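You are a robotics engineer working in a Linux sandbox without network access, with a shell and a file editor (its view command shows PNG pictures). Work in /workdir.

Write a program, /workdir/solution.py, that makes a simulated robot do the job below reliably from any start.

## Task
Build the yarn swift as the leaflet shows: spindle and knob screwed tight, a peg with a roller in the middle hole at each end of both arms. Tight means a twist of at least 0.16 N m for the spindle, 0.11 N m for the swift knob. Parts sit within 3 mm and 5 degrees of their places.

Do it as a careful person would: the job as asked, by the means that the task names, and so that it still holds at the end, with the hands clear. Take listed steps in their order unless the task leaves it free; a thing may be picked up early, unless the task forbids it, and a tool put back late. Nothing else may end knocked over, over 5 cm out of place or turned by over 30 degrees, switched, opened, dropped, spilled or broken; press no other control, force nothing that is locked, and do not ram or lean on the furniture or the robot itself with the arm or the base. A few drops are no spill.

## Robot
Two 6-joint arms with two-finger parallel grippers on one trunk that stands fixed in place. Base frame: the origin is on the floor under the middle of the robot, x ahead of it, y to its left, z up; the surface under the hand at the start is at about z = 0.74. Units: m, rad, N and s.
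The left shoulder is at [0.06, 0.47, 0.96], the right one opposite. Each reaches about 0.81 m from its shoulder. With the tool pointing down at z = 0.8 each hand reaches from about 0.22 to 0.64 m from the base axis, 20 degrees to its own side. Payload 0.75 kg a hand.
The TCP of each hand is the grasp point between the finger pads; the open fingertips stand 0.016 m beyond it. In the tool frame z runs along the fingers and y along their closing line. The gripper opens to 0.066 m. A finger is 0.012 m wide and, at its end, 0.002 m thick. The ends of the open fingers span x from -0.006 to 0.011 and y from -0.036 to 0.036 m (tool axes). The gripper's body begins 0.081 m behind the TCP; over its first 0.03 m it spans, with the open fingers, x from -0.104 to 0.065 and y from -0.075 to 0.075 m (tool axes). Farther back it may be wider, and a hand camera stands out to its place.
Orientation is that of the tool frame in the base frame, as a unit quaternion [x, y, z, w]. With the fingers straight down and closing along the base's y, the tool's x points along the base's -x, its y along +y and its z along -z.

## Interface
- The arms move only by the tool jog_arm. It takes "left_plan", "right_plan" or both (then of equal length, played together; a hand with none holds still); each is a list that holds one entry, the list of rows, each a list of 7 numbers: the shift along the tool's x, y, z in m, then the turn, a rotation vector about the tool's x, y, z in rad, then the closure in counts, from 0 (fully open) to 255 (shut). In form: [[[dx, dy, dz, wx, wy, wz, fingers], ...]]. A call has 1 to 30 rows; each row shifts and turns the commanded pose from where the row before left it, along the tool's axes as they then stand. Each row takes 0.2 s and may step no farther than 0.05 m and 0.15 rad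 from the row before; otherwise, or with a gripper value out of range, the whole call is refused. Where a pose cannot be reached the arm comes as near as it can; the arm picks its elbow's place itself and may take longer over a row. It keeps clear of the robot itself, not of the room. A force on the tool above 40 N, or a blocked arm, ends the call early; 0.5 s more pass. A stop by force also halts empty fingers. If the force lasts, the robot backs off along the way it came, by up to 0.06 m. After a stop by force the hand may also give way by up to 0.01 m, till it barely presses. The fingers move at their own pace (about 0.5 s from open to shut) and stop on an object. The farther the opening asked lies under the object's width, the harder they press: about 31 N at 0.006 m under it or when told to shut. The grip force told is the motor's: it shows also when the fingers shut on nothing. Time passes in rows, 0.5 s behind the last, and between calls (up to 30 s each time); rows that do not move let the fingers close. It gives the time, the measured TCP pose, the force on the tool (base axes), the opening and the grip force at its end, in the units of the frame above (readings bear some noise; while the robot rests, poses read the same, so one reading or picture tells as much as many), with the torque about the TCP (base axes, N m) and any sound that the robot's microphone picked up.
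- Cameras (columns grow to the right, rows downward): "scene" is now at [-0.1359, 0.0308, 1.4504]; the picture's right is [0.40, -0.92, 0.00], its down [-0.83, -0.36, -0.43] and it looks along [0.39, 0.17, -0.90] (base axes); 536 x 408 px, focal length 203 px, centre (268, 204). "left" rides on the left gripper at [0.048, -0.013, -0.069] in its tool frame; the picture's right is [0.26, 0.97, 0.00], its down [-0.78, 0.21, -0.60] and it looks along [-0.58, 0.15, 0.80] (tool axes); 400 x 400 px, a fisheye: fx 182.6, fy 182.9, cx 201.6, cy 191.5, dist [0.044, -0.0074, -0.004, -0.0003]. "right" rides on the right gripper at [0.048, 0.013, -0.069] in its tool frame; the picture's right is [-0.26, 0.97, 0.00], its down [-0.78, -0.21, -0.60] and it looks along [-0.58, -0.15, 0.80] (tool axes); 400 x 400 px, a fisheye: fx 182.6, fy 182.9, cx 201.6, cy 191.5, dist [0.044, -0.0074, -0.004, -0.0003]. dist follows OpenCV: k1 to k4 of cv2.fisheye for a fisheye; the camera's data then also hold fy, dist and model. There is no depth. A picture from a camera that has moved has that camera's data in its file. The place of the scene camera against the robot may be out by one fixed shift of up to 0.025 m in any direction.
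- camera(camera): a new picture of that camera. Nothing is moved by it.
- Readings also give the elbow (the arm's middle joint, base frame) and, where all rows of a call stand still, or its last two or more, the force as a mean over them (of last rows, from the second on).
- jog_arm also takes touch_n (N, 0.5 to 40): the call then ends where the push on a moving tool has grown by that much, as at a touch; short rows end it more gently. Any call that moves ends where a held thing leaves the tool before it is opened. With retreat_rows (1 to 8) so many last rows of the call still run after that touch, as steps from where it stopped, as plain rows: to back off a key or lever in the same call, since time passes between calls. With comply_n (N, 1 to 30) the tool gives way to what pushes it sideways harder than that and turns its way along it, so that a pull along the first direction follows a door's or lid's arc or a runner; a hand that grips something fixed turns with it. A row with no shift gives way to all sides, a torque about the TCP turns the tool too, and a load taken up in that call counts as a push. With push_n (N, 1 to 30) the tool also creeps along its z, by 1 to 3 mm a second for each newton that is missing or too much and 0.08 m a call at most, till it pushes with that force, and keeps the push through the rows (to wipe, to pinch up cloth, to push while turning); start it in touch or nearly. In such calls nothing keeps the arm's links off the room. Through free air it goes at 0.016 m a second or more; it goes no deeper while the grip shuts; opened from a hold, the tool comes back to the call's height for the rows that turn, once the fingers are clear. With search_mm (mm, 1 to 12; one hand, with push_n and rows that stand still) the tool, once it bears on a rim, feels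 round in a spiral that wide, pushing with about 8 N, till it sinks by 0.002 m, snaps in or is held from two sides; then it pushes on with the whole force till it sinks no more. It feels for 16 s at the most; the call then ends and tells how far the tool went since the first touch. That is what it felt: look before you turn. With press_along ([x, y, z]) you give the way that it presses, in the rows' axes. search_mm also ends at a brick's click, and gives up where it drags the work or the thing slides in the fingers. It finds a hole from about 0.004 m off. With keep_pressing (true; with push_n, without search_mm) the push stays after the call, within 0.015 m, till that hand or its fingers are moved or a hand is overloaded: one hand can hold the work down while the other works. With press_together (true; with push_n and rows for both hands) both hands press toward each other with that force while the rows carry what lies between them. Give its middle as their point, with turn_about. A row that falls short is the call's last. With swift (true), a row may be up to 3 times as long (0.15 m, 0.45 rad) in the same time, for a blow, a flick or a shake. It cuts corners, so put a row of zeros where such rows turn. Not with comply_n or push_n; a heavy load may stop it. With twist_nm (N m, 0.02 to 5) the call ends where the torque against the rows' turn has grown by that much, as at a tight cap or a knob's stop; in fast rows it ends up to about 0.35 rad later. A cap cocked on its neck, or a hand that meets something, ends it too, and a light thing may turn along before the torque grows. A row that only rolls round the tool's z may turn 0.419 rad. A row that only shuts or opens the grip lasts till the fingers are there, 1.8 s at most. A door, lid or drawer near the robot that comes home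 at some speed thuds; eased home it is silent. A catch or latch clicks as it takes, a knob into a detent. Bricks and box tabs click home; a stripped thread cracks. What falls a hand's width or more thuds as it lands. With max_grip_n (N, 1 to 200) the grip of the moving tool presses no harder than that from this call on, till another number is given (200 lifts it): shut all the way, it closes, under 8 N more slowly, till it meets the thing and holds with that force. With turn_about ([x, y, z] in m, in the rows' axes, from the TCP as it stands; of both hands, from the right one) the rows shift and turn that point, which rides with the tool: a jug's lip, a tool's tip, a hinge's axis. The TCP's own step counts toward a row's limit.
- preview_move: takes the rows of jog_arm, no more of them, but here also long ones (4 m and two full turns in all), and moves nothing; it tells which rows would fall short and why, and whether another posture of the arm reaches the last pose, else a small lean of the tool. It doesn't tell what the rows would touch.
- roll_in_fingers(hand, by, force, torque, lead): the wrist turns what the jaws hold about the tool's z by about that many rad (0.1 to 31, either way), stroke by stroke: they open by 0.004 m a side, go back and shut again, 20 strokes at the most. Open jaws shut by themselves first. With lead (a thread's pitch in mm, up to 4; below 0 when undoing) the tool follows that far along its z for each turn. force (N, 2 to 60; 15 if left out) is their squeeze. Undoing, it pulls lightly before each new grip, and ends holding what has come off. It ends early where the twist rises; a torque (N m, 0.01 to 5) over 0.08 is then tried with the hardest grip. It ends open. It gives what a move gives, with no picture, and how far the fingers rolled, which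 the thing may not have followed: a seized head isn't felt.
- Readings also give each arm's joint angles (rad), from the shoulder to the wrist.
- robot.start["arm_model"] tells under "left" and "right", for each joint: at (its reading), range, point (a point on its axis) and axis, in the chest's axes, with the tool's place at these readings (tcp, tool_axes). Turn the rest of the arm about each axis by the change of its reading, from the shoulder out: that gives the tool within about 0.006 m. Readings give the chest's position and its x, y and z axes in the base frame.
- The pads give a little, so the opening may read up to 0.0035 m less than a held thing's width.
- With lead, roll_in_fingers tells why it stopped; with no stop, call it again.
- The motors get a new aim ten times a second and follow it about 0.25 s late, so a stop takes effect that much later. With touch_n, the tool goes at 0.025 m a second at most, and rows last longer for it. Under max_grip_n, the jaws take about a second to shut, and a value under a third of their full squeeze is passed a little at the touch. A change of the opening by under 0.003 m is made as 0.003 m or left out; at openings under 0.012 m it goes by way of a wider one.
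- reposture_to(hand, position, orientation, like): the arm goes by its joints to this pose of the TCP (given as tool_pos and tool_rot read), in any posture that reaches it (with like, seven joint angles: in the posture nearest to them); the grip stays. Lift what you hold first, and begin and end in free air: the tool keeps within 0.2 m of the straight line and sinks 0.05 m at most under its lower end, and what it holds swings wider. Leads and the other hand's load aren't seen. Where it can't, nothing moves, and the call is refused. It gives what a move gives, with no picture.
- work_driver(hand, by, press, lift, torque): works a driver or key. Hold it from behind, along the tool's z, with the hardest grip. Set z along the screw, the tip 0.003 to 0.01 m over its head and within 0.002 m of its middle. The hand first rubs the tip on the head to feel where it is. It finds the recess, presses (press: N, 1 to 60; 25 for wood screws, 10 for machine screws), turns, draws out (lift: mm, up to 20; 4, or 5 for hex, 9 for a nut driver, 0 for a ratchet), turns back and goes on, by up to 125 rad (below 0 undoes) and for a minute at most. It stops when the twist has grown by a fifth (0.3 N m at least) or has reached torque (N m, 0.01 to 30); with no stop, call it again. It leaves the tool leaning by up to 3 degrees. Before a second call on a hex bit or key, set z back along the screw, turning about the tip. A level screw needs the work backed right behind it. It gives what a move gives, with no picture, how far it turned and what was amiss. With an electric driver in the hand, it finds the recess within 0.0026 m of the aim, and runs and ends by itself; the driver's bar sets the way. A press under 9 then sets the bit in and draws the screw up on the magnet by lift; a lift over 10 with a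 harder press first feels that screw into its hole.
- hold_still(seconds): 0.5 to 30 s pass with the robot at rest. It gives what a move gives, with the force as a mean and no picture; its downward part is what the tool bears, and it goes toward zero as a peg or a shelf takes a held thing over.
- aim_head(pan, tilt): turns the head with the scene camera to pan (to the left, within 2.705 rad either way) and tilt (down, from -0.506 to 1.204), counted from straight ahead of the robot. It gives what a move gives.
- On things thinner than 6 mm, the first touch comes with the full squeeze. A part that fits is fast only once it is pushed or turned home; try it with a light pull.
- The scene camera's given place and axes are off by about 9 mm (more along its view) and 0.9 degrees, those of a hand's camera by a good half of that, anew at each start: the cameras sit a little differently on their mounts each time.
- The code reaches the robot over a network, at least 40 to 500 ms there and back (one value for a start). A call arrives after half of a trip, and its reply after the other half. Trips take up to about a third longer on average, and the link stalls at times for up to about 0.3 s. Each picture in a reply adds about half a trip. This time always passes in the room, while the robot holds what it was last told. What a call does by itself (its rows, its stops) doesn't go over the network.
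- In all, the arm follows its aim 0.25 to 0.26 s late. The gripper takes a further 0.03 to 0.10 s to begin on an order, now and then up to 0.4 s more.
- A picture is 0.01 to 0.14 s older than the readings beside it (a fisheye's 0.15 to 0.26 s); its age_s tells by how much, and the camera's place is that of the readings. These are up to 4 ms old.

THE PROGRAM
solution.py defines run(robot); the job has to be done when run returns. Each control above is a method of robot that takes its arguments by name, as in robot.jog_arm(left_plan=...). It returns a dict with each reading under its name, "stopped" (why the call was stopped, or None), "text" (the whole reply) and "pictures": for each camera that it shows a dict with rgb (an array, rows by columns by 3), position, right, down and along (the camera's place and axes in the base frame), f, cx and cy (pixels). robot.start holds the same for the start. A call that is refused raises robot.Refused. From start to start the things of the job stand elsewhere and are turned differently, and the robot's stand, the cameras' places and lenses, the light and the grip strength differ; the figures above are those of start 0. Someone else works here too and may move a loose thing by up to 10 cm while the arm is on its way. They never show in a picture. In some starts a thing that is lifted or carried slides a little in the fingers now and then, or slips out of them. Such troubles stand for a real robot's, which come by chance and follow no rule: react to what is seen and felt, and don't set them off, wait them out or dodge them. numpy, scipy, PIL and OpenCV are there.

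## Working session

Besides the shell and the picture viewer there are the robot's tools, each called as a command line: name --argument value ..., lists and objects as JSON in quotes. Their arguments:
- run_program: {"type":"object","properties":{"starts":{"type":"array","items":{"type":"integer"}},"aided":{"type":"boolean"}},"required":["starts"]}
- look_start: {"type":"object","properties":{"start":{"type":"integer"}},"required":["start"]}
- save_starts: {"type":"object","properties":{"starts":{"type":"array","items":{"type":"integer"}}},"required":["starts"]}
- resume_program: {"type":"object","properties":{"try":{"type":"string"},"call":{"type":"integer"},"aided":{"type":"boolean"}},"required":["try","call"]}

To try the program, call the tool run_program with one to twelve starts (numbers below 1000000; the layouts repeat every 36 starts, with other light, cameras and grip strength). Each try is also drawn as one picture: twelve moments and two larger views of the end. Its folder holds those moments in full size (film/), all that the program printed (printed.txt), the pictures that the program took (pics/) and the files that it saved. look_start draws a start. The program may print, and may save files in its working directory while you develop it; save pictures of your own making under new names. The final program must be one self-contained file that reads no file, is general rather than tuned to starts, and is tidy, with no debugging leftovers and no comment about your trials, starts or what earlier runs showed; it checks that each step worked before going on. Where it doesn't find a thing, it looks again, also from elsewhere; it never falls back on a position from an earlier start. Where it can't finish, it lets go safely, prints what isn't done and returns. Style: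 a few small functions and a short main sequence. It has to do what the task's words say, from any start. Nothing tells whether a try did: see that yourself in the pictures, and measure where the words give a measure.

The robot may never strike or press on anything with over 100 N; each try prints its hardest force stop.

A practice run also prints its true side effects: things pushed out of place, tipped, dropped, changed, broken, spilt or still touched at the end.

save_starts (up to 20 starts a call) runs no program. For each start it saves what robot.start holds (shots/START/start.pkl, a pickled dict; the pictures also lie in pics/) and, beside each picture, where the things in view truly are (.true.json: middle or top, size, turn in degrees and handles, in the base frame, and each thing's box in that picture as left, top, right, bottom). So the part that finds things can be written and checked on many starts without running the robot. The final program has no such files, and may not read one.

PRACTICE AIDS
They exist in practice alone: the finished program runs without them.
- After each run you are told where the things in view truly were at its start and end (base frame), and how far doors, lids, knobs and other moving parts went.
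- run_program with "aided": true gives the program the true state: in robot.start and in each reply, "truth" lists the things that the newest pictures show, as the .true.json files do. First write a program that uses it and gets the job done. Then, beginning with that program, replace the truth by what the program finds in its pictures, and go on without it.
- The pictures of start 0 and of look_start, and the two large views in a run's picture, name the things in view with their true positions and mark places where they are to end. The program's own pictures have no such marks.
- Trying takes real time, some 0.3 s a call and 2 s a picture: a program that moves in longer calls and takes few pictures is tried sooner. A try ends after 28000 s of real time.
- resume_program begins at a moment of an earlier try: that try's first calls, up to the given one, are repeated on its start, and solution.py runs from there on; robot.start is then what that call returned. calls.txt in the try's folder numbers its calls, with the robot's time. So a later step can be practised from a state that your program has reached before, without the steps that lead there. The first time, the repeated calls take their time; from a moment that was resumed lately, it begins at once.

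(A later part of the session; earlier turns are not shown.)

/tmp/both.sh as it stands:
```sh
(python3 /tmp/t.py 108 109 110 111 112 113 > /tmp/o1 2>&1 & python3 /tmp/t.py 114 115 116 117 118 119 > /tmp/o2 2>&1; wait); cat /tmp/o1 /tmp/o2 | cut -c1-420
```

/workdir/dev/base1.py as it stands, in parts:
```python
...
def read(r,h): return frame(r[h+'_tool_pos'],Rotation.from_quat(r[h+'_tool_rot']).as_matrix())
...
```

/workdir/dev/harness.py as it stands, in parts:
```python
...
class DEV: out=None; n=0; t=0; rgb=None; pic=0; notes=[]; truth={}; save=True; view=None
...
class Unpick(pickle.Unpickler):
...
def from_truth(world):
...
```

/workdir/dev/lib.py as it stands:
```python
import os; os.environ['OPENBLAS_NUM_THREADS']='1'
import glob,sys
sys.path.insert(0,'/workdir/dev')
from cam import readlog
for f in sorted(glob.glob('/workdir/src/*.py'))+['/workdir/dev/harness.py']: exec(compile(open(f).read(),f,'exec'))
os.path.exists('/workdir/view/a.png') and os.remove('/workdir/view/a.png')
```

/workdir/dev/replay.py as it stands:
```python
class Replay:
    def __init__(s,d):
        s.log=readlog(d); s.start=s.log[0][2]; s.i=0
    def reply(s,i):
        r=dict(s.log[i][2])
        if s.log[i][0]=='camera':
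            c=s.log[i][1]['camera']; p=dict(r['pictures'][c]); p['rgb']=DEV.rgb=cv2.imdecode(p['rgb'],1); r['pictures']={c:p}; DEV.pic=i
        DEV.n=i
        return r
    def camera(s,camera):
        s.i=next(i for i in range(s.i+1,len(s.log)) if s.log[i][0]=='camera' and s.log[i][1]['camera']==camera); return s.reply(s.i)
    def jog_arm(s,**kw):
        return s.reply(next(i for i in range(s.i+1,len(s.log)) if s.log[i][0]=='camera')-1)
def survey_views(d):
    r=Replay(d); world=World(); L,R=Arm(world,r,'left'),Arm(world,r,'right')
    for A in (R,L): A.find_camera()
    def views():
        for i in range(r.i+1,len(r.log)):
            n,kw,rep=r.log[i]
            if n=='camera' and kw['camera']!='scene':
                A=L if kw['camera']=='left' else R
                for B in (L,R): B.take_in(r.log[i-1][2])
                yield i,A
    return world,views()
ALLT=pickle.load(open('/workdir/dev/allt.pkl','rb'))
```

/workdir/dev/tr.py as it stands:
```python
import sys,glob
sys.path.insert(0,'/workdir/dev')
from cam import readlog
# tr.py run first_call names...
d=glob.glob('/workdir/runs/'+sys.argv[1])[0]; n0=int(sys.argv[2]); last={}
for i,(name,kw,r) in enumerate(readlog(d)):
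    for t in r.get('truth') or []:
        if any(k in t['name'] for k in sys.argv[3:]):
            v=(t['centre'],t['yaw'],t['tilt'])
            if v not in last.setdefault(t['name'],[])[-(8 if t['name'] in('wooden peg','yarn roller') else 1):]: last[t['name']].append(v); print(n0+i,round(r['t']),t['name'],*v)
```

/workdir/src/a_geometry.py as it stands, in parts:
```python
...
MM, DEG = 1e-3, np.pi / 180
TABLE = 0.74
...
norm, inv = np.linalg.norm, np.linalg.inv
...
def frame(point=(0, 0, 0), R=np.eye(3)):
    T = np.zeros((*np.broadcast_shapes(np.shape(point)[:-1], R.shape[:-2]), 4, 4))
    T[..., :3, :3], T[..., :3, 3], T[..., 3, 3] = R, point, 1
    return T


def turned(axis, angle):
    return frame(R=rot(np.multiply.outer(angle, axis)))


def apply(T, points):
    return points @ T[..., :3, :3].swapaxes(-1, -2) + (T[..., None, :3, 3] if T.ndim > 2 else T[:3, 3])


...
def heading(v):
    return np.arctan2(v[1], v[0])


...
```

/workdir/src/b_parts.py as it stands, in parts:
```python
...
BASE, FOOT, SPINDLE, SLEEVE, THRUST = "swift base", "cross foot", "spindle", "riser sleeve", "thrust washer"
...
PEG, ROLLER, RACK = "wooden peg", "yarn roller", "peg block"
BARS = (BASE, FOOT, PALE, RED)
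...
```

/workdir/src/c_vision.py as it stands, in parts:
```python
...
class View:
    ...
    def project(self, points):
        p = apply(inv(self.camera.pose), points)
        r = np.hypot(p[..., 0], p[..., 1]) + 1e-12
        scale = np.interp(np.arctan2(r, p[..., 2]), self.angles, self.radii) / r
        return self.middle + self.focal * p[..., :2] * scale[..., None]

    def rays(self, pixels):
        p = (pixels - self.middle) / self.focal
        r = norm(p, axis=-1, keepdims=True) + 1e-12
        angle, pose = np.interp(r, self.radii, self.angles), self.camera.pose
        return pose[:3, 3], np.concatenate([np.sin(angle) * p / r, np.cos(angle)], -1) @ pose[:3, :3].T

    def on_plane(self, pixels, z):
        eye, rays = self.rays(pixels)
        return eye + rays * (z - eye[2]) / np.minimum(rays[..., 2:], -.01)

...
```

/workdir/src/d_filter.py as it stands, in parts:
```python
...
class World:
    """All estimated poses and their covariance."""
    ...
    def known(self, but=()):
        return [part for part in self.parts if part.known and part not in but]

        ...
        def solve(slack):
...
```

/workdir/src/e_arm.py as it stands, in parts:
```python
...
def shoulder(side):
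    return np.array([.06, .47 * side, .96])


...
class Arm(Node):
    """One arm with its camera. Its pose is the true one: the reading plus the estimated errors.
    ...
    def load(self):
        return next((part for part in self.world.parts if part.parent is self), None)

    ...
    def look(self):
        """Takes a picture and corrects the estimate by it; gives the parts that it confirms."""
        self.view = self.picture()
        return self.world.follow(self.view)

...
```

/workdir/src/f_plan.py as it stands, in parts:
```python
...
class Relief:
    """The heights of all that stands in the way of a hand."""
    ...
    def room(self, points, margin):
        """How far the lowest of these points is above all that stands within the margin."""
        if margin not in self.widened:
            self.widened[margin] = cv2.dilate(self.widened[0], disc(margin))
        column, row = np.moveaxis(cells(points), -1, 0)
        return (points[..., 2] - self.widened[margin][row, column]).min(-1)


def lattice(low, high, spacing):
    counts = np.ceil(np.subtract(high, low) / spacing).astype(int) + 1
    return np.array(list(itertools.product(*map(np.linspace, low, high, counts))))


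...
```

```bash
cd /workdir; for r in 027 028; do echo "#### $r"; awk '/^def run\(/{g=1} g' runs/${r}_start7/solution.py | cut -c1-260; done; W=190 dev/lg 28 7 | tail -32
```

```text
#### 027
def run(robot):
    robot=Logged(robot); world,L,R=resume(robot,'026_start7/c/0706.pkl'); P={p.kind:p for p in world.parts}; B=P[BASE]; K=P[KNOB]; A=P[PALE]
    robot.camera(camera='scene'); T=R.pose; peg=R.load
    def show(): say('dz',(R.pose[2,3]-T[2,3])*1000,R.force,[(t['name'][:3],t['centre'],t['tilt']) for t in DEV.truth if t['name'] in(BASE,PALE,RED,KNOB) or t['name']==PEG and t['centre'][0]<.4])
    for d in range(3,25,3):
        R.line(raised(T,-d*MM),.002); show()
    for f in (4,8,12,16,20,24,28,32,36,40):
        R.run(R.joints_for(np.array([raised(T,-24*MM)]*3)) ,f) if f==4 else R.send([forward(-1,R.joints_for(raised(T,-24*MM))+R.sag+R.lead-forward(-1,R.joints)[1][2]*f/STIFFNESS)[0]]*2); show()
        if R.force[2]>26: break
    R.line(raised(T,-12*MM),.003); show(); R.grip(.03); show(); R.look(); R.line(raised(T,.03),.01); R.look(); show(); checkpoint(world)
#### 028
def run(robot):
    robot=Logged(robot); world,L,R=resume(robot,'026_start7/c/0714.pkl'); P={p.kind:p for p in world.parts}; B=P[BASE]; K=P[KNOB]; A=P[PALE]
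    robot.camera(camera='scene'); peg=world.all(PEG)[1]
    hole=peg.pose[:3,3]; out=heading(hole-B.pose[:3,3]); H=frame([*hole[:2],TABLE+.163])@turned(Z,out)
    def palm(d,flip): return H@frame([np.clip(d,0,.02)*.8,0,-d])@turned(Y,15*DEG)@turned(Z,flip)@DOWN@frame([0,0,.081])
    flip=min((0,np.pi),key=lambda f:abs(R.joints_for(palm(0,f))[5])); say(flip,R.joints_for(palm(-.1,flip)),R.joints_for(palm(0,flip)),R.joints_for(palm(.03,flip)))
    def show(): say('palm',apply(inv(H)@R.pose,-.081*Z)*1000,R.force,[(t['name'][:3],t['centre'],t['tilt']) for t in DEV.truth if t['name'] in(BASE,PALE) or t['name']==PEG and t['centre'][0]<.4])
    R.grip(.05); show()
    for d in (-20,-10,-5,0,5,10,15,20,25,30):
        R.line(palm(d*MM,flip),.004); show()
        if d in(-10,10): R.look(); robot.camera(camera='scene')
    for f in (4,8,12,16,20,24,28):
        R.send([forward(-1,R.joints_for(palm(.03,flip))+R.sag+R.lead-forward(-1,R.joints)[1][2]*f/STIFFNESS)[0]]*2); show()
        if R.force[2]>24: break
    R.look(); robot.camera(camera='scene')
    R.line(palm(.015,flip),.003); show(); R.line(palm(-.02,flip),.004); show(); R.look(); R.line(palm(-.07,flip),.01); R.look(); robot.camera(camera='scene'); show(); checkpoint(world)
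[715 1444] 3.142 [ 1.2  1.1  0.2 -0.1  1.6  0.2] [ 1.2  1.3  0.2 -0.1  1.4  0.2] [ 1.2  1.1  0.6 -0.1  1.2  0.2]
[716 1446] palm [28.6  6.6 89.4] [-0.5 -0.7 -1.8] [('swi', [0.38, 0.241, 0.75], 0), ('pal', [0.38, 0.242, 0.814], 0), ('woo', [0.303, 0.12, 0.861], 9)]
[717 1452] palm [ 22.2   3.2 -16.2] [0.9 3.1 6. ] [('swi', [0.38, 0.241, 0.75], 1), ('pal', [0.379, 0.239, 0.815], 6), ('woo', [0.301, 0.119, 0.848], 9)]
[718 1455] palm [ 19.9   2.9 -17.3] [2.  4.1 4.4] [('swi', [0.38, 0.241, 0.75], 1), ('pal', [0.379, 0.239, 0.815], 6), ('woo', [0.299, 0.121, 0.847], 11)]
[721 1460] palm [ 18.2   3.1 -15.5] [-2.2 -4.9  3.4] [('swi', [0.38, 0.241, 0.75], 1), ('pal', [0.379, 0.24, 0.815], 5), ('woo', [0.299, 0.122, 0.85], 12)]
[722 1463] palm [ 17.5   2.2 -19.7] [2.6 6.4 3.7] [('swi', [0.38, 0.241, 0.75], 2), ('pal', [0.379, 0.239, 0.815], 6), ('woo', [0.299, 0.122, 0.847], 12)]
[723 1466] palm [ 10.3   1.6 -16.3] [-2.7 -5.8  0.9] [('swi', [0.38, 0.241, 0.75], 0), ('pal', [0.38, 0.241, 0.815], 3), ('woo', [0.301, 0.128, 0.853], 19)]
[724 1468] palm [  8.5  -0.9 -11.3] [ 3.4  9.9 -1.1] [('swi', [0.38, 0.241, 0.75], 0), ('pal', [0.38, 0.241, 0.814], 0), ('woo', [0.304, 0.132, 0.859], 24)]
[727 1470] palm [ 12.6  -2.3 -16.4] [ 3.7 10.  -1.6] [('swi', [0.38, 0.241, 0.75], 0), ('pal', [0.38, 0.241, 0.814], 0), ('woo', [0.304, 0.132, 0.859], 24)]
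[728 1472] palm [ 15.8   0.5 -21.7] [ 4.2 10.  -2.6] [('swi', [0.38, 0.241, 0.75], 0), ('pal', [0.38, 0.241, 0.814], 0), ('woo', [0.304, 0.132, 0.859], 24)]
[729 1473] palm [ 15.6   0.5 -22.3] [ 1.7  4.  -0.6] [('swi', [0.38, 0.241, 0.75], 0), ('pal', [0.38, 0.241, 0.814], 0), ('woo', [0.304, 0.132, 0.859], 24)]
[730 1474] palm [ 16.2   0.5 -27.8] [ 1.1  2.9 -0.1] [('swi', [0.38, 0.241, 0.75], 0), ('pal', [0.38, 0.241, 0.814], 0), ('woo', [0.304, 0.132, 0.859], 24)]
[731 1475] palm [ 18.9   1.2 -36.6] [-2.5 -6.3  0.2] [('swi', [0.38, 0.241, 0.75], 0), ('pal', [0.38, 0.241, 0.814], 0), ('woo', [0.304, 0.132, 0.859], 24)]
[732 1476] palm [ 20.7   0.6 -44.5] [-1.9 -4.3  1.3] [('swi', [0.38, 0.241, 0.75], 0), ('pal', [0.38, 0.241, 0.814], 0), ('woo', [0.304, 0.132, 0.859], 24)]
[733 1478] palm [ 23.2   1.2 -54. ] [-2.7 -7.7  1.3] [('swi', [0.38, 0.241, 0.75], 1), ('pal', [0.38, 0.24, 0.815], 4), ('woo', [0.303, 0.13, 0.85], 25)]
[734 1479] palm [ 23.3   0.8 -57. ] [-0.3  0.6  3.1] [('swi', [0.38, 0.241, 0.75], 1), ('pal', [0.379, 0.239, 0.815], 5), ('woo', [0.303, 0.13, 0.847], 26)]
[735 1480] palm [ 24.    0.9 -60.8] [2.2 3.  5.3] [('swi', [0.38, 0.241, 0.75], 2), ('pal', [0.379, 0.239, 0.815], 6), ('woo', [0.302, 0.13, 0.843], 26)]
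[736 1482] palm [ 24.6   1.6 -63. ] [-1.9 -2.5 12.2] [('swi', [0.38, 0.241, 0.751], 2), ('pal', [0.379, 0.238, 0.816], 7), ('woo', [0.302, 0.129, 0.841], 26)]
[737 1483] palm [ 24.6   1.6 -62.9] [ 0.3 -0.1 16.8] [('swi', [0.38, 0.241, 0.751], 2), ('pal', [0.379, 0.238, 0.816], 7), ('woo', [0.302, 0.129, 0.841], 27)]
[740 1489] palm [ 11.5   1.8 -14.8] [-0.1 -0.8 -2.4] [('swi', [0.38, 0.241, 0.75], 0), ('pal', [0.38, 0.241, 0.814], 0), ('woo', [0.307, 0.135, 0.856], 32)]
[741 1492] palm [ 24.5   5.2 -26.6] [ 2.5  6.  -1.6] [('swi', [0.38, 0.241, 0.75], 0), ('pal', [0.38, 0.241, 0.814], 0), ('woo', [0.308, 0.133, 0.856], 32)]
[745 1495] palm [33.3  5.8  1.5] [ 0.8  3.  -2.8] [('swi', [0.38, 0.241, 0.75], 1), ('pal', [0.381, 0.242, 0.815], 4), ('woo', [0.313, 0.136, 0.866], 36)]
[745 1495] CHECKPOINT 
```

```bash
cd /workdir; bash /tmp/both.sh | grep == | cut -c1-100; cat > dev/worlds.py <<'E'
def truth_world(s):
    global start_number
    r=Replay('/workdir/runs/030_start108'); world=World(); L,R=Arm(world,r,'left'),Arm(world,r,'right')
    start_number=lambda:s; from_truth(world); return world
def get_world(s):
    if s<12 and s not in(0,): return restore_any('/tmp/w%d.pkl'%(108+s))
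    return truth_world(s)
def restore_any(path):
    u=Unpick(open(path,'rb')); u.robot=None; return u.load()
E
cat > /tmp/u.py <<'E'
exec(open('/workdir/dev/lib.py').read()); exec(open('/workdir/dev/replay.py').read()); exec(open('/workdir/dev/worlds.py').read())
DEV.save=False; os.chdir('/tmp'); np.set_printoptions(precision=2)
for s in range(36):
    world=get_world(s); P={p.kind:p for p in world.parts}
    small=[p for p in world.known() if p.kind not in(*BARS,RACK) and not p.parent]
    spots=lattice((.39,.04,TABLE),(.48,.32,TABLE),.01); offs=np.arange(-30,31,7.5)*DEG
    sites=frame(spots)[:,None]@turned(Z,heading((shoulder(-1)-spots).T)[:,None]+offs)
    pts=lattice((-.13,-.014,MM),(.13,.014,MM),.014)
    r1=Relief(world,but=small+[P[BASE]]); r2=Relief(world,but=small+[P[BASE],P[FOOT]])
    ring=apply(turned(Z,np.arange(100)*np.pi/50),lattice((.05,0,.06),(.196,0,.06),.02)).reshape(-1,3)
    a=r2.room(spots[:,None]+ring,.01)[:,None]>0
    b=r2.room(apply(sites,pts),.012)>0; c=r2.room(apply(sites@turned(Z,np.pi/2),pts),.012)>0; d=r1.room(apply(sites,pts),.02)>0
    loc=abs(apply(inv(sites),np.array([p.centre for p in small])))
    n=((loc[...,:2].max(-1)<.17)&(loc[...,:2].min(-1)<.05)).sum(-1)
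    cost=n*.5+abs(offs)*1+8*(norm(spots[:,:2]-shoulder(-1)[:2],axis=1)-.73).clip(0)[:,None]+15*(norm(spots[:,:2]-shoulder(1)[:2],axis=1)-.5).clip(0)[:,None]
    out=[]
    for m in(a&b&c,a&b&c&d):
        k=np.unravel_index(np.where(m,cost,99).argmin(),m.shape); out.append('%4d sites best %.1f %s %d n=%d'%(m.sum(),np.where(m,cost,99).min(),spots[k[0],:2],offs[k[1]]/DEG,n[k]))
    print(s,*out,sep=' | ')
E
python3 /tmp/u.py
```

```text
== 108 cpu 21 missing ['swift knob'] offset [ 7.3 -1.2  0. ] odd [] knob [0. 0.]
== 109 cpu 29 missing [] offset [-0.5  0.8  0. ] odd [] knob [ 346. -284.]
== 110 cpu 28 missing [] offset [-0.1 -2.3  0. ] odd [] knob [ 237. -259.]
== 111 cpu 26 missing [] offset [-0.3 -2.5  0. ] odd [] knob [260. -62.]
== 112 cpu 23 missing [] offset [-2.5 -4.1  0. ] odd [] knob [ 380. -136.]
== 113 cpu 25 missing [] offset [-0.7 -0.4  0. ] odd [] knob [ 427. -186.]
== 114 cpu 24 missing ['spindle', 'yarn roller'] offset [ 0.3 -4.6  0. ] odd [] knob [ 250. -220.]
== 115 cpu 26 missing [] offset [-0.1  8.7  0. ] odd [] knob [ 332. -306.]
== 116 cpu 25 missing [] offset [0.4 6.4 0. ] odd [] knob [214. -36.]
== 117 cpu 33 missing [] offset [-2.1 -0.   0. ] odd [] knob [ 305. -322.]
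== 118 cpu 27 missing [] offset [ 1.3 -0.5  0. ] odd [] knob [ 346. -371.]
== 119 cpu 28 missing [] offset [ 3.5 -2.8  0. ] odd [] knob [ 221. -285.]
0 | 1832 sites best 0.0 [0.4  0.14] 0 n=0 | 1832 sites best 0.0 [0.4  0.14] 0 n=0
1 | 1737 sites best 0.0 [0.4  0.13] 0 n=0 |  590 sites best 0.0 [0.4  0.17] 0 n=0
2 |  387 sites best 0.0 [0.4  0.18] 0 n=0 |  218 sites best 0.0 [0.4  0.18] 0 n=0
3 |   18 sites best 0.2 [0.4  0.18] -7 n=0 |    0 sites best 99.0 [0.39 0.04] -29 n=4
4 |  243 sites best 0.9 [0.41 0.28] -7 n=0 |  241 sites best 0.9 [0.41 0.28] -7 n=0
5 |  612 sites best 0.0 [0.4  0.17] 0 n=0 |  404 sites best 0.0 [0.4  0.17] 0 n=0
6 |  252 sites best 0.0 [0.41 0.18] 0 n=0 |   80 sites best 0.0 [0.41 0.18] 0 n=0
7 | 1405 sites best 0.0 [0.4  0.14] 0 n=0 | 1009 sites best 0.0 [0.4  0.14] 0 n=0
8 |    9 sites best 1.6 [0.4  0.32] -29 n=0 |    9 sites best 1.6 [0.4  0.32] -29 n=0
9 |  144 sites best 0.0 [0.4  0.12] 0 n=0 |   58 sites best 0.1 [0.4  0.15] 7 n=0
10 |  693 sites best 0.1 [0.4  0.11] 7 n=0 |  168 sites best 0.7 [0.4  0.27] 0 n=0
11 | 1692 sites best 0.1 [0.42 0.13] 7 n=0 | 1498 sites best 0.1 [0.42 0.13] 7 n=0
12 | 1282 sites best 0.4 [0.43 0.2 ] 7 n=0 | 1215 sites best 0.4 [0.43 0.2 ] 7 n=0
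13 | 1899 sites best 0.1 [0.4  0.11] 7 n=0 | 1313 sites best 0.1 [0.4  0.11] 7 n=0
14 | 1985 sites best 0.0 [0.4  0.16] 0 n=0 |  992 sites best 0.0 [0.4  0.16] 0 n=0
15 | 2334 sites best 0.0 [0.4  0.11] 0 n=0 |  608 sites best 0.1 [0.4  0.11] 7 n=0
16 | 1971 sites best 0.1 [0.4  0.18] 0 n=0 | 1321 sites best 0.1 [0.4  0.18] 0 n=0
17 | 2261 sites best 0.2 [0.42 0.12] 7 n=0 | 2249 sites best 0.2 [0.42 0.12] 7 n=0
18 | 2430 sites best 0.5 [0.4  0.16] 0 n=1 | 1879 sites best 0.5 [0.4  0.16] 0 n=1
19 | 2393 sites best 0.0 [0.4  0.13] 0 n=0 |  928 sites best 0.1 [0.41 0.12] -7 n=0
20 | 1533 sites best 0.0 [0.4  0.11] 0 n=0 |  851 sites best 0.0 [0.4  0.11] 0 n=0
21 | 1567 sites best 0.4 [0.46 0.18] 7 n=0 | 1382 sites best 0.4 [0.46 0.18] 7 n=0
22 |  861 sites best 0.7 [0.43 0.25] 0 n=0 |   77 sites best 1.0 [0.4  0.26] 22 n=0
23 | 1889 sites best 0.0 [0.4  0.11] 0 n=0 |  936 sites best 0.0 [0.4  0.11] 0 n=0
24 | 2044 sites best 0.0 [0.41 0.14] 0 n=0 |  222 sites best 0.4 [0.4  0.13] 22 n=0
25 | 1785 sites best 0.3 [0.45 0.18] 0 n=0 |  188 sites best 0.3 [0.4  0.18] 14 n=0
26 | 2133 sites best 0.6 [0.4  0.11] 7 n=1 | 1424 sites best 0.6 [0.4  0.11] 7 n=1
27 | 1616 sites best 0.0 [0.4  0.11] 0 n=0 | 1398 sites best 0.0 [0.4  0.11] 0 n=0
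28 | 1667 sites best 0.2 [0.41 0.2 ] 0 n=0 |  135 sites best 0.8 [0.4  0.18] 14 n=1
29 | 1697 sites best 0.7 [0.4  0.18] 7 n=1 | 1665 sites best 0.7 [0.4  0.18] 7 n=1
30 |  721 sites best 0.8 [0.4  0.18] 14 n=1 |  650 sites best 0.8 [0.4  0.18] 14 n=1
31 |  485 sites best 0.8 [0.42 0.22] 22 n=0 |  425 sites best 0.9 [0.43 0.25] 14 n=0
32 | 1560 sites best 0.6 [0.41 0.22] 14 n=0 |  854 sites best 0.6 [0.41 0.22] 14 n=0
33 | 1682 sites best 1.0 [0.4  0.11] 0 n=2 | 1459 sites best 1.0 [0.4  0.11] 0 n=2
34 | 1905 sites best 0.0 [0.4  0.16] 0 n=0 | 1473 sites best 0.0 [0.4  0.16] 0 n=0
35 | 1785 sites best 0.5 [0.41 0.22] 7 n=0 | 1699 sites best 0.5 [0.41 0.22] 7 n=0
```

```bash
cd /workdir; for r in 015 017 018 022; do echo "#### $r"; awk '/^def run\(/{g=1} g' runs/${r}_start7/solution.py | cut -c1-240; done; python3 dev/tr.py '015*' 92 spindle | head -12;  python3 dev/tr.py '022*' 387 knob | head -30 | tail -14
```

```text
#### 015
def run(robot):
    robot=Logged(robot); world,L,R=resume(robot,'014_start7/c/0092.pkl'); P={p.kind:p for p in world.parts}; S=P[SPINDLE]
    T=L.pose
    for d in (2,4,6,8):
        L.line(raised(T,-d*MM)); say(d,mm(gap(T,L.pose)),L.force); truth([SPINDLE])
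    let_go(L,S,P[BASE]); S.loosen(spread(0,0,1,3,3,0)); L.look(); truth([SPINDLE,BASE]); say(mm(gap(np.eye(4),S.local)))
    c=holds(S,S.pose,Relief(world,[S]))[0,0]; say(c)
    up=frame(S.pose[:3,3],turn_onto(S.pose[:3,2],Z)@S.pose[:3,:3])
    G=inv(S.pose)@tool_on(S,twins(S,S.pose)[c.argmin()],0.)
    reach_for(L,S,G); truth([SPINDLE,BASE]); checkpoint(world,'around')
    for i in range(5):
        r=L.call('roll_in_fingers',by=12,lead=1.25,torque=.25); say(r['text']); L.look(); truth([SPINDLE,BASE]); say(L.pose[:3,3]*1000,L.joints,L.opening*1000)
        if i==0: checkpoint(world)
#### 017
def run(robot):
    robot=Logged(robot); world,L,R=resume(robot,'016_start7/c/0160.pkl'); P={p.kind:p for p in world.parts}; S=P[SPINDLE]; B=P[BASE]
    L.sag=np.array([0, -.007, -.011, 0, 0, 0]); L.lead*=0
    L.grip(.06,max_grip_n=200); L.line(raised(L.pose,.1)); L.regain_aim()
    B.put(None,frame([.387,.227,TABLE])@turned(Z,-43*DEG),ON_TABLE*3); S.put(B,B.pose@at(2),spread(.1,.1,.5,.1,.1,0))
    def tool(q5,x=0):
        p=apply(S.pose,.02*Z); T=frame(p)@turned(Z,heading(p-shoulder(1))+np.asarray(q5))@DOWN@frame([-x*MM,0,-TIP[2]]); return T
    def show(l,r): say(l,'q5',L.joints[5],'lag',backward(1,L.aim)[5]-L.joints[5],'T',np.array(r['left_ft_torque'])*100,'F',L.force,'w',L.opening*1000,r['left_finger_force'],'z',L.pose[2,3]*1000,[(t['centre'],t['yaw']) for t in DEV.truth if 
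    go(L,raised(tool(0.),.09)); L.look()
    for x in (3,0,-2,-4,-6,-8,6,8,10,12,1.5):
        L.grip(.05)
        for k in(1,.5): L.approach(raised(tool(0.,x),.008),k)
        L.line(tool(0.,x),.003); B.loosen(ON_TABLE*2); L.look(); a=apply(inv(L.pose)@S.pose,.02*Z)*1000
        L.grip(0,max_grip_n=10); B.loosen(ON_TABLE*3); w=L.opening; L.grip(.05); L.look(); say('PAD',x,a,w*1000,apply(inv(L.pose)@S.pose,.02*Z)*1000)
    checkpoint(world)
    show('hard',L.grip(0,max_grip_n=200)); q=L.joints.copy()
    for d in (0,.02,.04,.06,.08,.1,.12,.14,.16,.18,.2,.23,.26,.3,.35,.4):
        show(d,L.run(np.array([q-[0,0,0,0,0,d]]*4),15))
    L.grip(.05); L.line(raised(L.pose,.09)); L.look(); truth([SPINDLE,BASE])
#### 018
def run(robot):
    robot=Logged(robot); world,L,R=resume(robot,'017_start7/c/0253.pkl'); P={p.kind:p for p in world.parts}; S=P[SPINDLE]; B=P[BASE]
    def show(l,r):
        y=[t['yaw'] for t in DEV.truth if t['name'] in(SPINDLE,BASE)]; say(l,'lag',round(1000*(backward(1,L.aim)[5]-L.joints[5])),'T',r['left_ft_torque'][2],y,y[1]-y[0])
    L.grip(0,max_grip_n=200); q=L.joints.copy()
    for d in (0,.1,.2,.3,.3,.3,.25,.2,.15,.1,.05,0,-.1,0,.1,.2,.3,.4,.5,.6,.7,.8,1,1.2,1.4,1.6,1.8,2,2.2):
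        show(d,L.run(np.linspace(L.joints*[0,0,0,0,0,1]+q*[1,1,1,1,1,0],q-[0,0,0,0,0,d],5)[1:],15))
    L.grip(.05); L.line(raised(L.pose,.09))
#### 022
def run(robot):
    robot=Logged(robot); world,L,R=resume(robot,'021_start7/c/0387.pkl'); P={p.kind:p for p in world.parts}; B=P[BASE]
    for k,z in((SLEEVE,36),(THRUST,56),(PALE,64)): P[k].put(B,B.pose@at(z),spread(.3,.3,.2,.1,.1,1))
    P[RED].put(P[PALE],P[PALE].pose@at(0,90),spread(.2,.2,.2,.1,.1,.3))
    L.look()
    P[KNOB].put(None,frame([.329,-.311,.74]),ON_TABLE)
    carry(P[WASHER],Seat(B,at(84),22),3)
    carry(P[KNOB],Seat(B,at(92),14),3,upright=True,keep=True); truth([KNOB]); L.look(); truth([KNOB]); checkpoint(world)
92 156 spindle [0.386, 0.223, 0.801] -65.0 3
93 158 spindle [0.385, 0.223, 0.799] -66.0 0
95 160 spindle [0.386, 0.223, 0.799] -66.0 0
97 162 spindle [0.386, 0.223, 0.799] -65.0 0
112 262 spindle [0.391, 0.214, 0.798] 103.0 0
114 353 spindle [0.378, 0.21, 0.796] -41.0 0
116 435 spindle [0.377, 0.208, 0.794] 137.0 0
118 480 spindle [0.372, 0.186, 0.794] 28.0 0
120 576 spindle [0.37, 0.215, 0.794] 18.0 0
```

```bash
cd /workdir; for r in 018 019 020; do echo "## $r"; [ $r != 018 ] && awk '/^def run\(/{g=1} g' runs/${r}_start7/solution.py | tail -n +3 | cut -c1-200; grep " T " runs/${r}_start7/log.txt | awk 'NR%3==0' | cut -c1-110 | head -14; done
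```

```text
## 018
[257 520] 0.2 lag -25 T 0.38 [-44.0, -80.0] -36.0
[260 525] 0.3 lag -11 T 0.35 [-45.0, -85.0] -40.0
[263 530] 0.15 lag 21 T -0.44 [-42.0, -82.0] -40.0
[266 535] 0 lag 14 T -0.35 [-42.0, -74.0] -32.0
[269 540] 0.1 lag -8 T 0.24 [-44.0, -76.0] -32.0
[272 545] 0.4 lag -15 T 0.39 [-45.0, -90.0] -45.0
[275 550] 0.7 lag -16 T 0.35 [-45.0, -90.0] -45.0
[278 555] 1.2 lag -13 T 0.16 [-45.0, -90.0] -45.0
## 019
    def tool(q5,x=3.5):
        p=apply(S.pose,.024*Z); T=frame(p)@turned(Z,heading(p-shoulder(1))+np.asarray(q5))@DOWN@frame([-x*MM,0,-TIP[2]]); return T
    def show(l,r):
        y=[t['yaw'] for t in DEV.truth if t['name'] in(SPINDLE,BASE)]; say(l,'lag',round(1000*(backward(1,L.aim)[5]-L.joints[5])),'T',r['left_ft_torque'][2],y,y[1]-y[0],'F',L.force,'z',L.pose[2,3]*100
    for ds in ((0,-.05,-.1,-.2,-.3),(0,.1,.2,.25,.3,.35,.4),(0,.03,.06,.1,.15),(0,.05,.1,.15,.2),(0,.05,.1,.2,.3),(0,.1,.2,.4,.6),(0,.2,.4,.6)):
        L.grip(.045); B.loosen(ON_TABLE); L.look()
        for k in(1,.5): L.approach(raised(tool(0.),.002),k)
        L.line(tool(0.)); L.grip(0,max_grip_n=200); T=L.pose; last=0; say('--')
        for d in ds:
            show(d,L.run(L.joints_for(T@frame(TIP)@turned(Z,np.linspace(last,d,4)[1:])@frame(-TIP)),12)); last=d
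    L.grip(.05); L.line(raised(L.pose,.09))
[262 528] -0.1 lag 17 T -0.18 [-43.0, -69.0] -26.0 F [ 2.4 -1.6 15.8] z 783.775 26.7
[271 542] 0 lag 5 T 0.05 [-43.0, -57.0] -14.0 F [ 0.6 -2.2 17.5] z 783.382 27.0
[274 547] 0.25 lag 0 T 0.08 [-43.0, -69.0] -26.0 F [-0.7 -0.3 17.6] z 782.603 27.0
[277 552] 0.4 lag -10 T 0.13 [-43.0, -71.0] -28.0 F [ 1.3 -2.7 14. ] z 781.336 26.7
## 020
    R.sag=np.array([0, -.007, -.011, 0, 0, 0])
    def tool(q5,x=3.5):
        p=apply(S.pose,.021*Z); T=frame(p)@turned(Z,heading(p-shoulder(1))+np.asarray(q5))@DOWN@frame([-x*MM,0,-TIP[2]]); return T
    def show(l,r):
        t=np.mean([r['left_ft_torque'][2]]+[robot.hold_still(seconds=.5)['left_ft_torque'][2] for _ in range(3)])
        y=[t['yaw'] for t in DEV.truth if t['name'] in(SPINDLE,BASE)]; say(l,'lag',round(1000*(backward(1,L.aim)[5]-L.joints[5])),'T',r['left_ft_torque'][2],t,y[0],y[1]-y[0],'F',L.force,'z',round(L.po
    L.grip(.045); L.run(L.joints_for(tool(np.linspace(0,1.6,14))))
    G=tool_on(F,F.pose@turned(Z,np.pi)@frame(.085*X),38*DEG); say(G[:3,3]*1000,R.joints_for(G))
    travel(R,raised(G,.06)); R.look(); R.approach(raised(G,.03),1); R.look(); R.line(G,.005); R.grip(0); R.run(np.array([R.joints]*3),8); say(R.opening*1000,R.force)
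    checkpoint(world)
    for g,ds in ((0,(.1,.2,.3,.2,.1,0)),(1,(0,-.05,-.1,-.2,-.4,-.6)),(1,(0,.1,.2,.3,.4,.5,.55,.6,.65,.7,.75,.8,.85,.9)),(1,(0,.05,.1,.15,.2,.3,.4,.5)),(1,(0,-.03,-.06,-.1,-.2,-.3,-.4,-.5,-.7))):
        L.grip(.045); B.loosen(ON_TABLE); L.look()
        for k in(1,.5): L.approach(raised(tool(1.8),.002),k)
        L.line(tool(1.8))
        if g: L.grip(0,max_grip_n=200)
        T=L.pose; last=0; say('--',R.force)
        for d in ds:
            show(d,L.run(L.joints_for(T@frame(TIP)@turned(Z,np.linspace(last,d,4)[1:])@frame(-TIP)))); last=d
    L.grip(.05); L.line(raised(L.pose,.09))
[280 564] 0.3 lag -6 T 0.0 0.018 -43.0 -31.0 F [-3.3  1.2  1. ] z 781.4
[292 581] 0 lag 7 T -0.04 -0.028 -43.0 -31.0 F [ 2.5 -1.8 -2.1] z 780.0
[310 607] -0.1 lag 25 T -0.23 -0.22 -43.0 -29.0 F [-0.3  0.4  3.4] z 780.6
[322 624] -0.6 lag 20 T -0.1 -0.09 -43.0 0.0 F [ 2.3 -1.6  4.1] z 780.7
[340 652] 0.2 lag -5 T 0.08 0.092 -43.0 -12.0 F [-2.   1.1  0.8] z 780.4
[352 669] 0.5 lag -12 T 0.24 0.185 -44.0 -27.0 F [ 2.9 -1.7  0.6] z 780.5
[364 686] 0.65 lag -17 T 0.26 0.268 -43.0 -35.0 F [-1.  -1.3 -1.1] z 780.6
[376 702] 0.8 lag -17 T 0.3 0.312 -43.0 -36.0 F [-2.2  1.1  0.2] z 780.6
[394 730] 0 lag 6 T -0.11 -0.11 -43.0 -40.0 F [-0.5 -0.9  7.5] z 780.0
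[406 747] 0.15 lag -13 T 0.36 0.33 -43.0 -42.0 F [-2.7  1.5  3. ] z 780.0
[418 764] 0.4 lag -12 T 0.32 0.288 -44.0 -45.0 F [ 1.1 -0.4  0.7] z 780.0
[436 792] -0.03 lag 7 T -0.17 -0.155 -41.0 -45.0 F [-1.2 -1.   1.5] z 780.6
[448 808] -0.2 lag 14 T -0.18 -0.183 -41.0 -45.0 F [ 0.7 -0.5  1.2] z 780.4
[460 826] -0.5 lag 12 T -0.25 -0.237 -41.0 -34.0 F [ 0.7 -0.8 -3.2] z 780.5
```

```bash
cd /workdir; cat > /tmp/u.py <<'E'
exec(open('/workdir/dev/lib.py').read()); exec(open('/workdir/dev/replay.py').read())
DEV.save=False; os.chdir('/tmp'); np.set_printoptions(precision=3)
def say(*a): pass
s=108; world,views=survey_views('/workdir/runs/030_start%d'%s); start_number=lambda:s; from_truth(world); R={}
for i,A in views:
    A.look(); v=A.view
    if i==39: R[i]=v.rays(np.array([119.,344])); print('bottom',v.on_plane(np.array([147.,221]),TABLE))
    if i==42: R[i]=v.rays(np.array([299.,335]))
M=[np.eye(3)-np.outer(d,d) for e,d in R.values()]; print('top',np.linalg.solve(sum(M),sum(m@e for m,(e,d) in zip(M,R.values()))))
ims=[]
for s in (114,115):
  world,views=survey_views('/workdir/runs/030_start%d'%s); from_truth(world)
  for i,A in views:
    A.look(); v=A.view
    if i in (33,37,44):
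        im=cv2.resize(((DEV.rgb/255.)**.5*255).astype(np.uint8)[...,::-1],None,fx=3,fy=3,interpolation=cv2.INTER_CUBIC)
        for z,c in((.77,(0,0,255)),(.832,(0,255,0))):
            for p in v.project(lattice((.183,-.6,z),(.183,.6,z),.02)): cv2.circle(im,(p*3+1).astype(int).tolist(),2,c,-1)
        ims.append(im[200:900,:260] if i<40 else im[200:900,-260:])
cv2.imwrite('/workdir/view/a.png',np.hstack(ims))
E
python3 /tmp/u.py
```

```text
bottom [0.658 0.057 0.74 ]
top [0.8   0.054 1.007]
```

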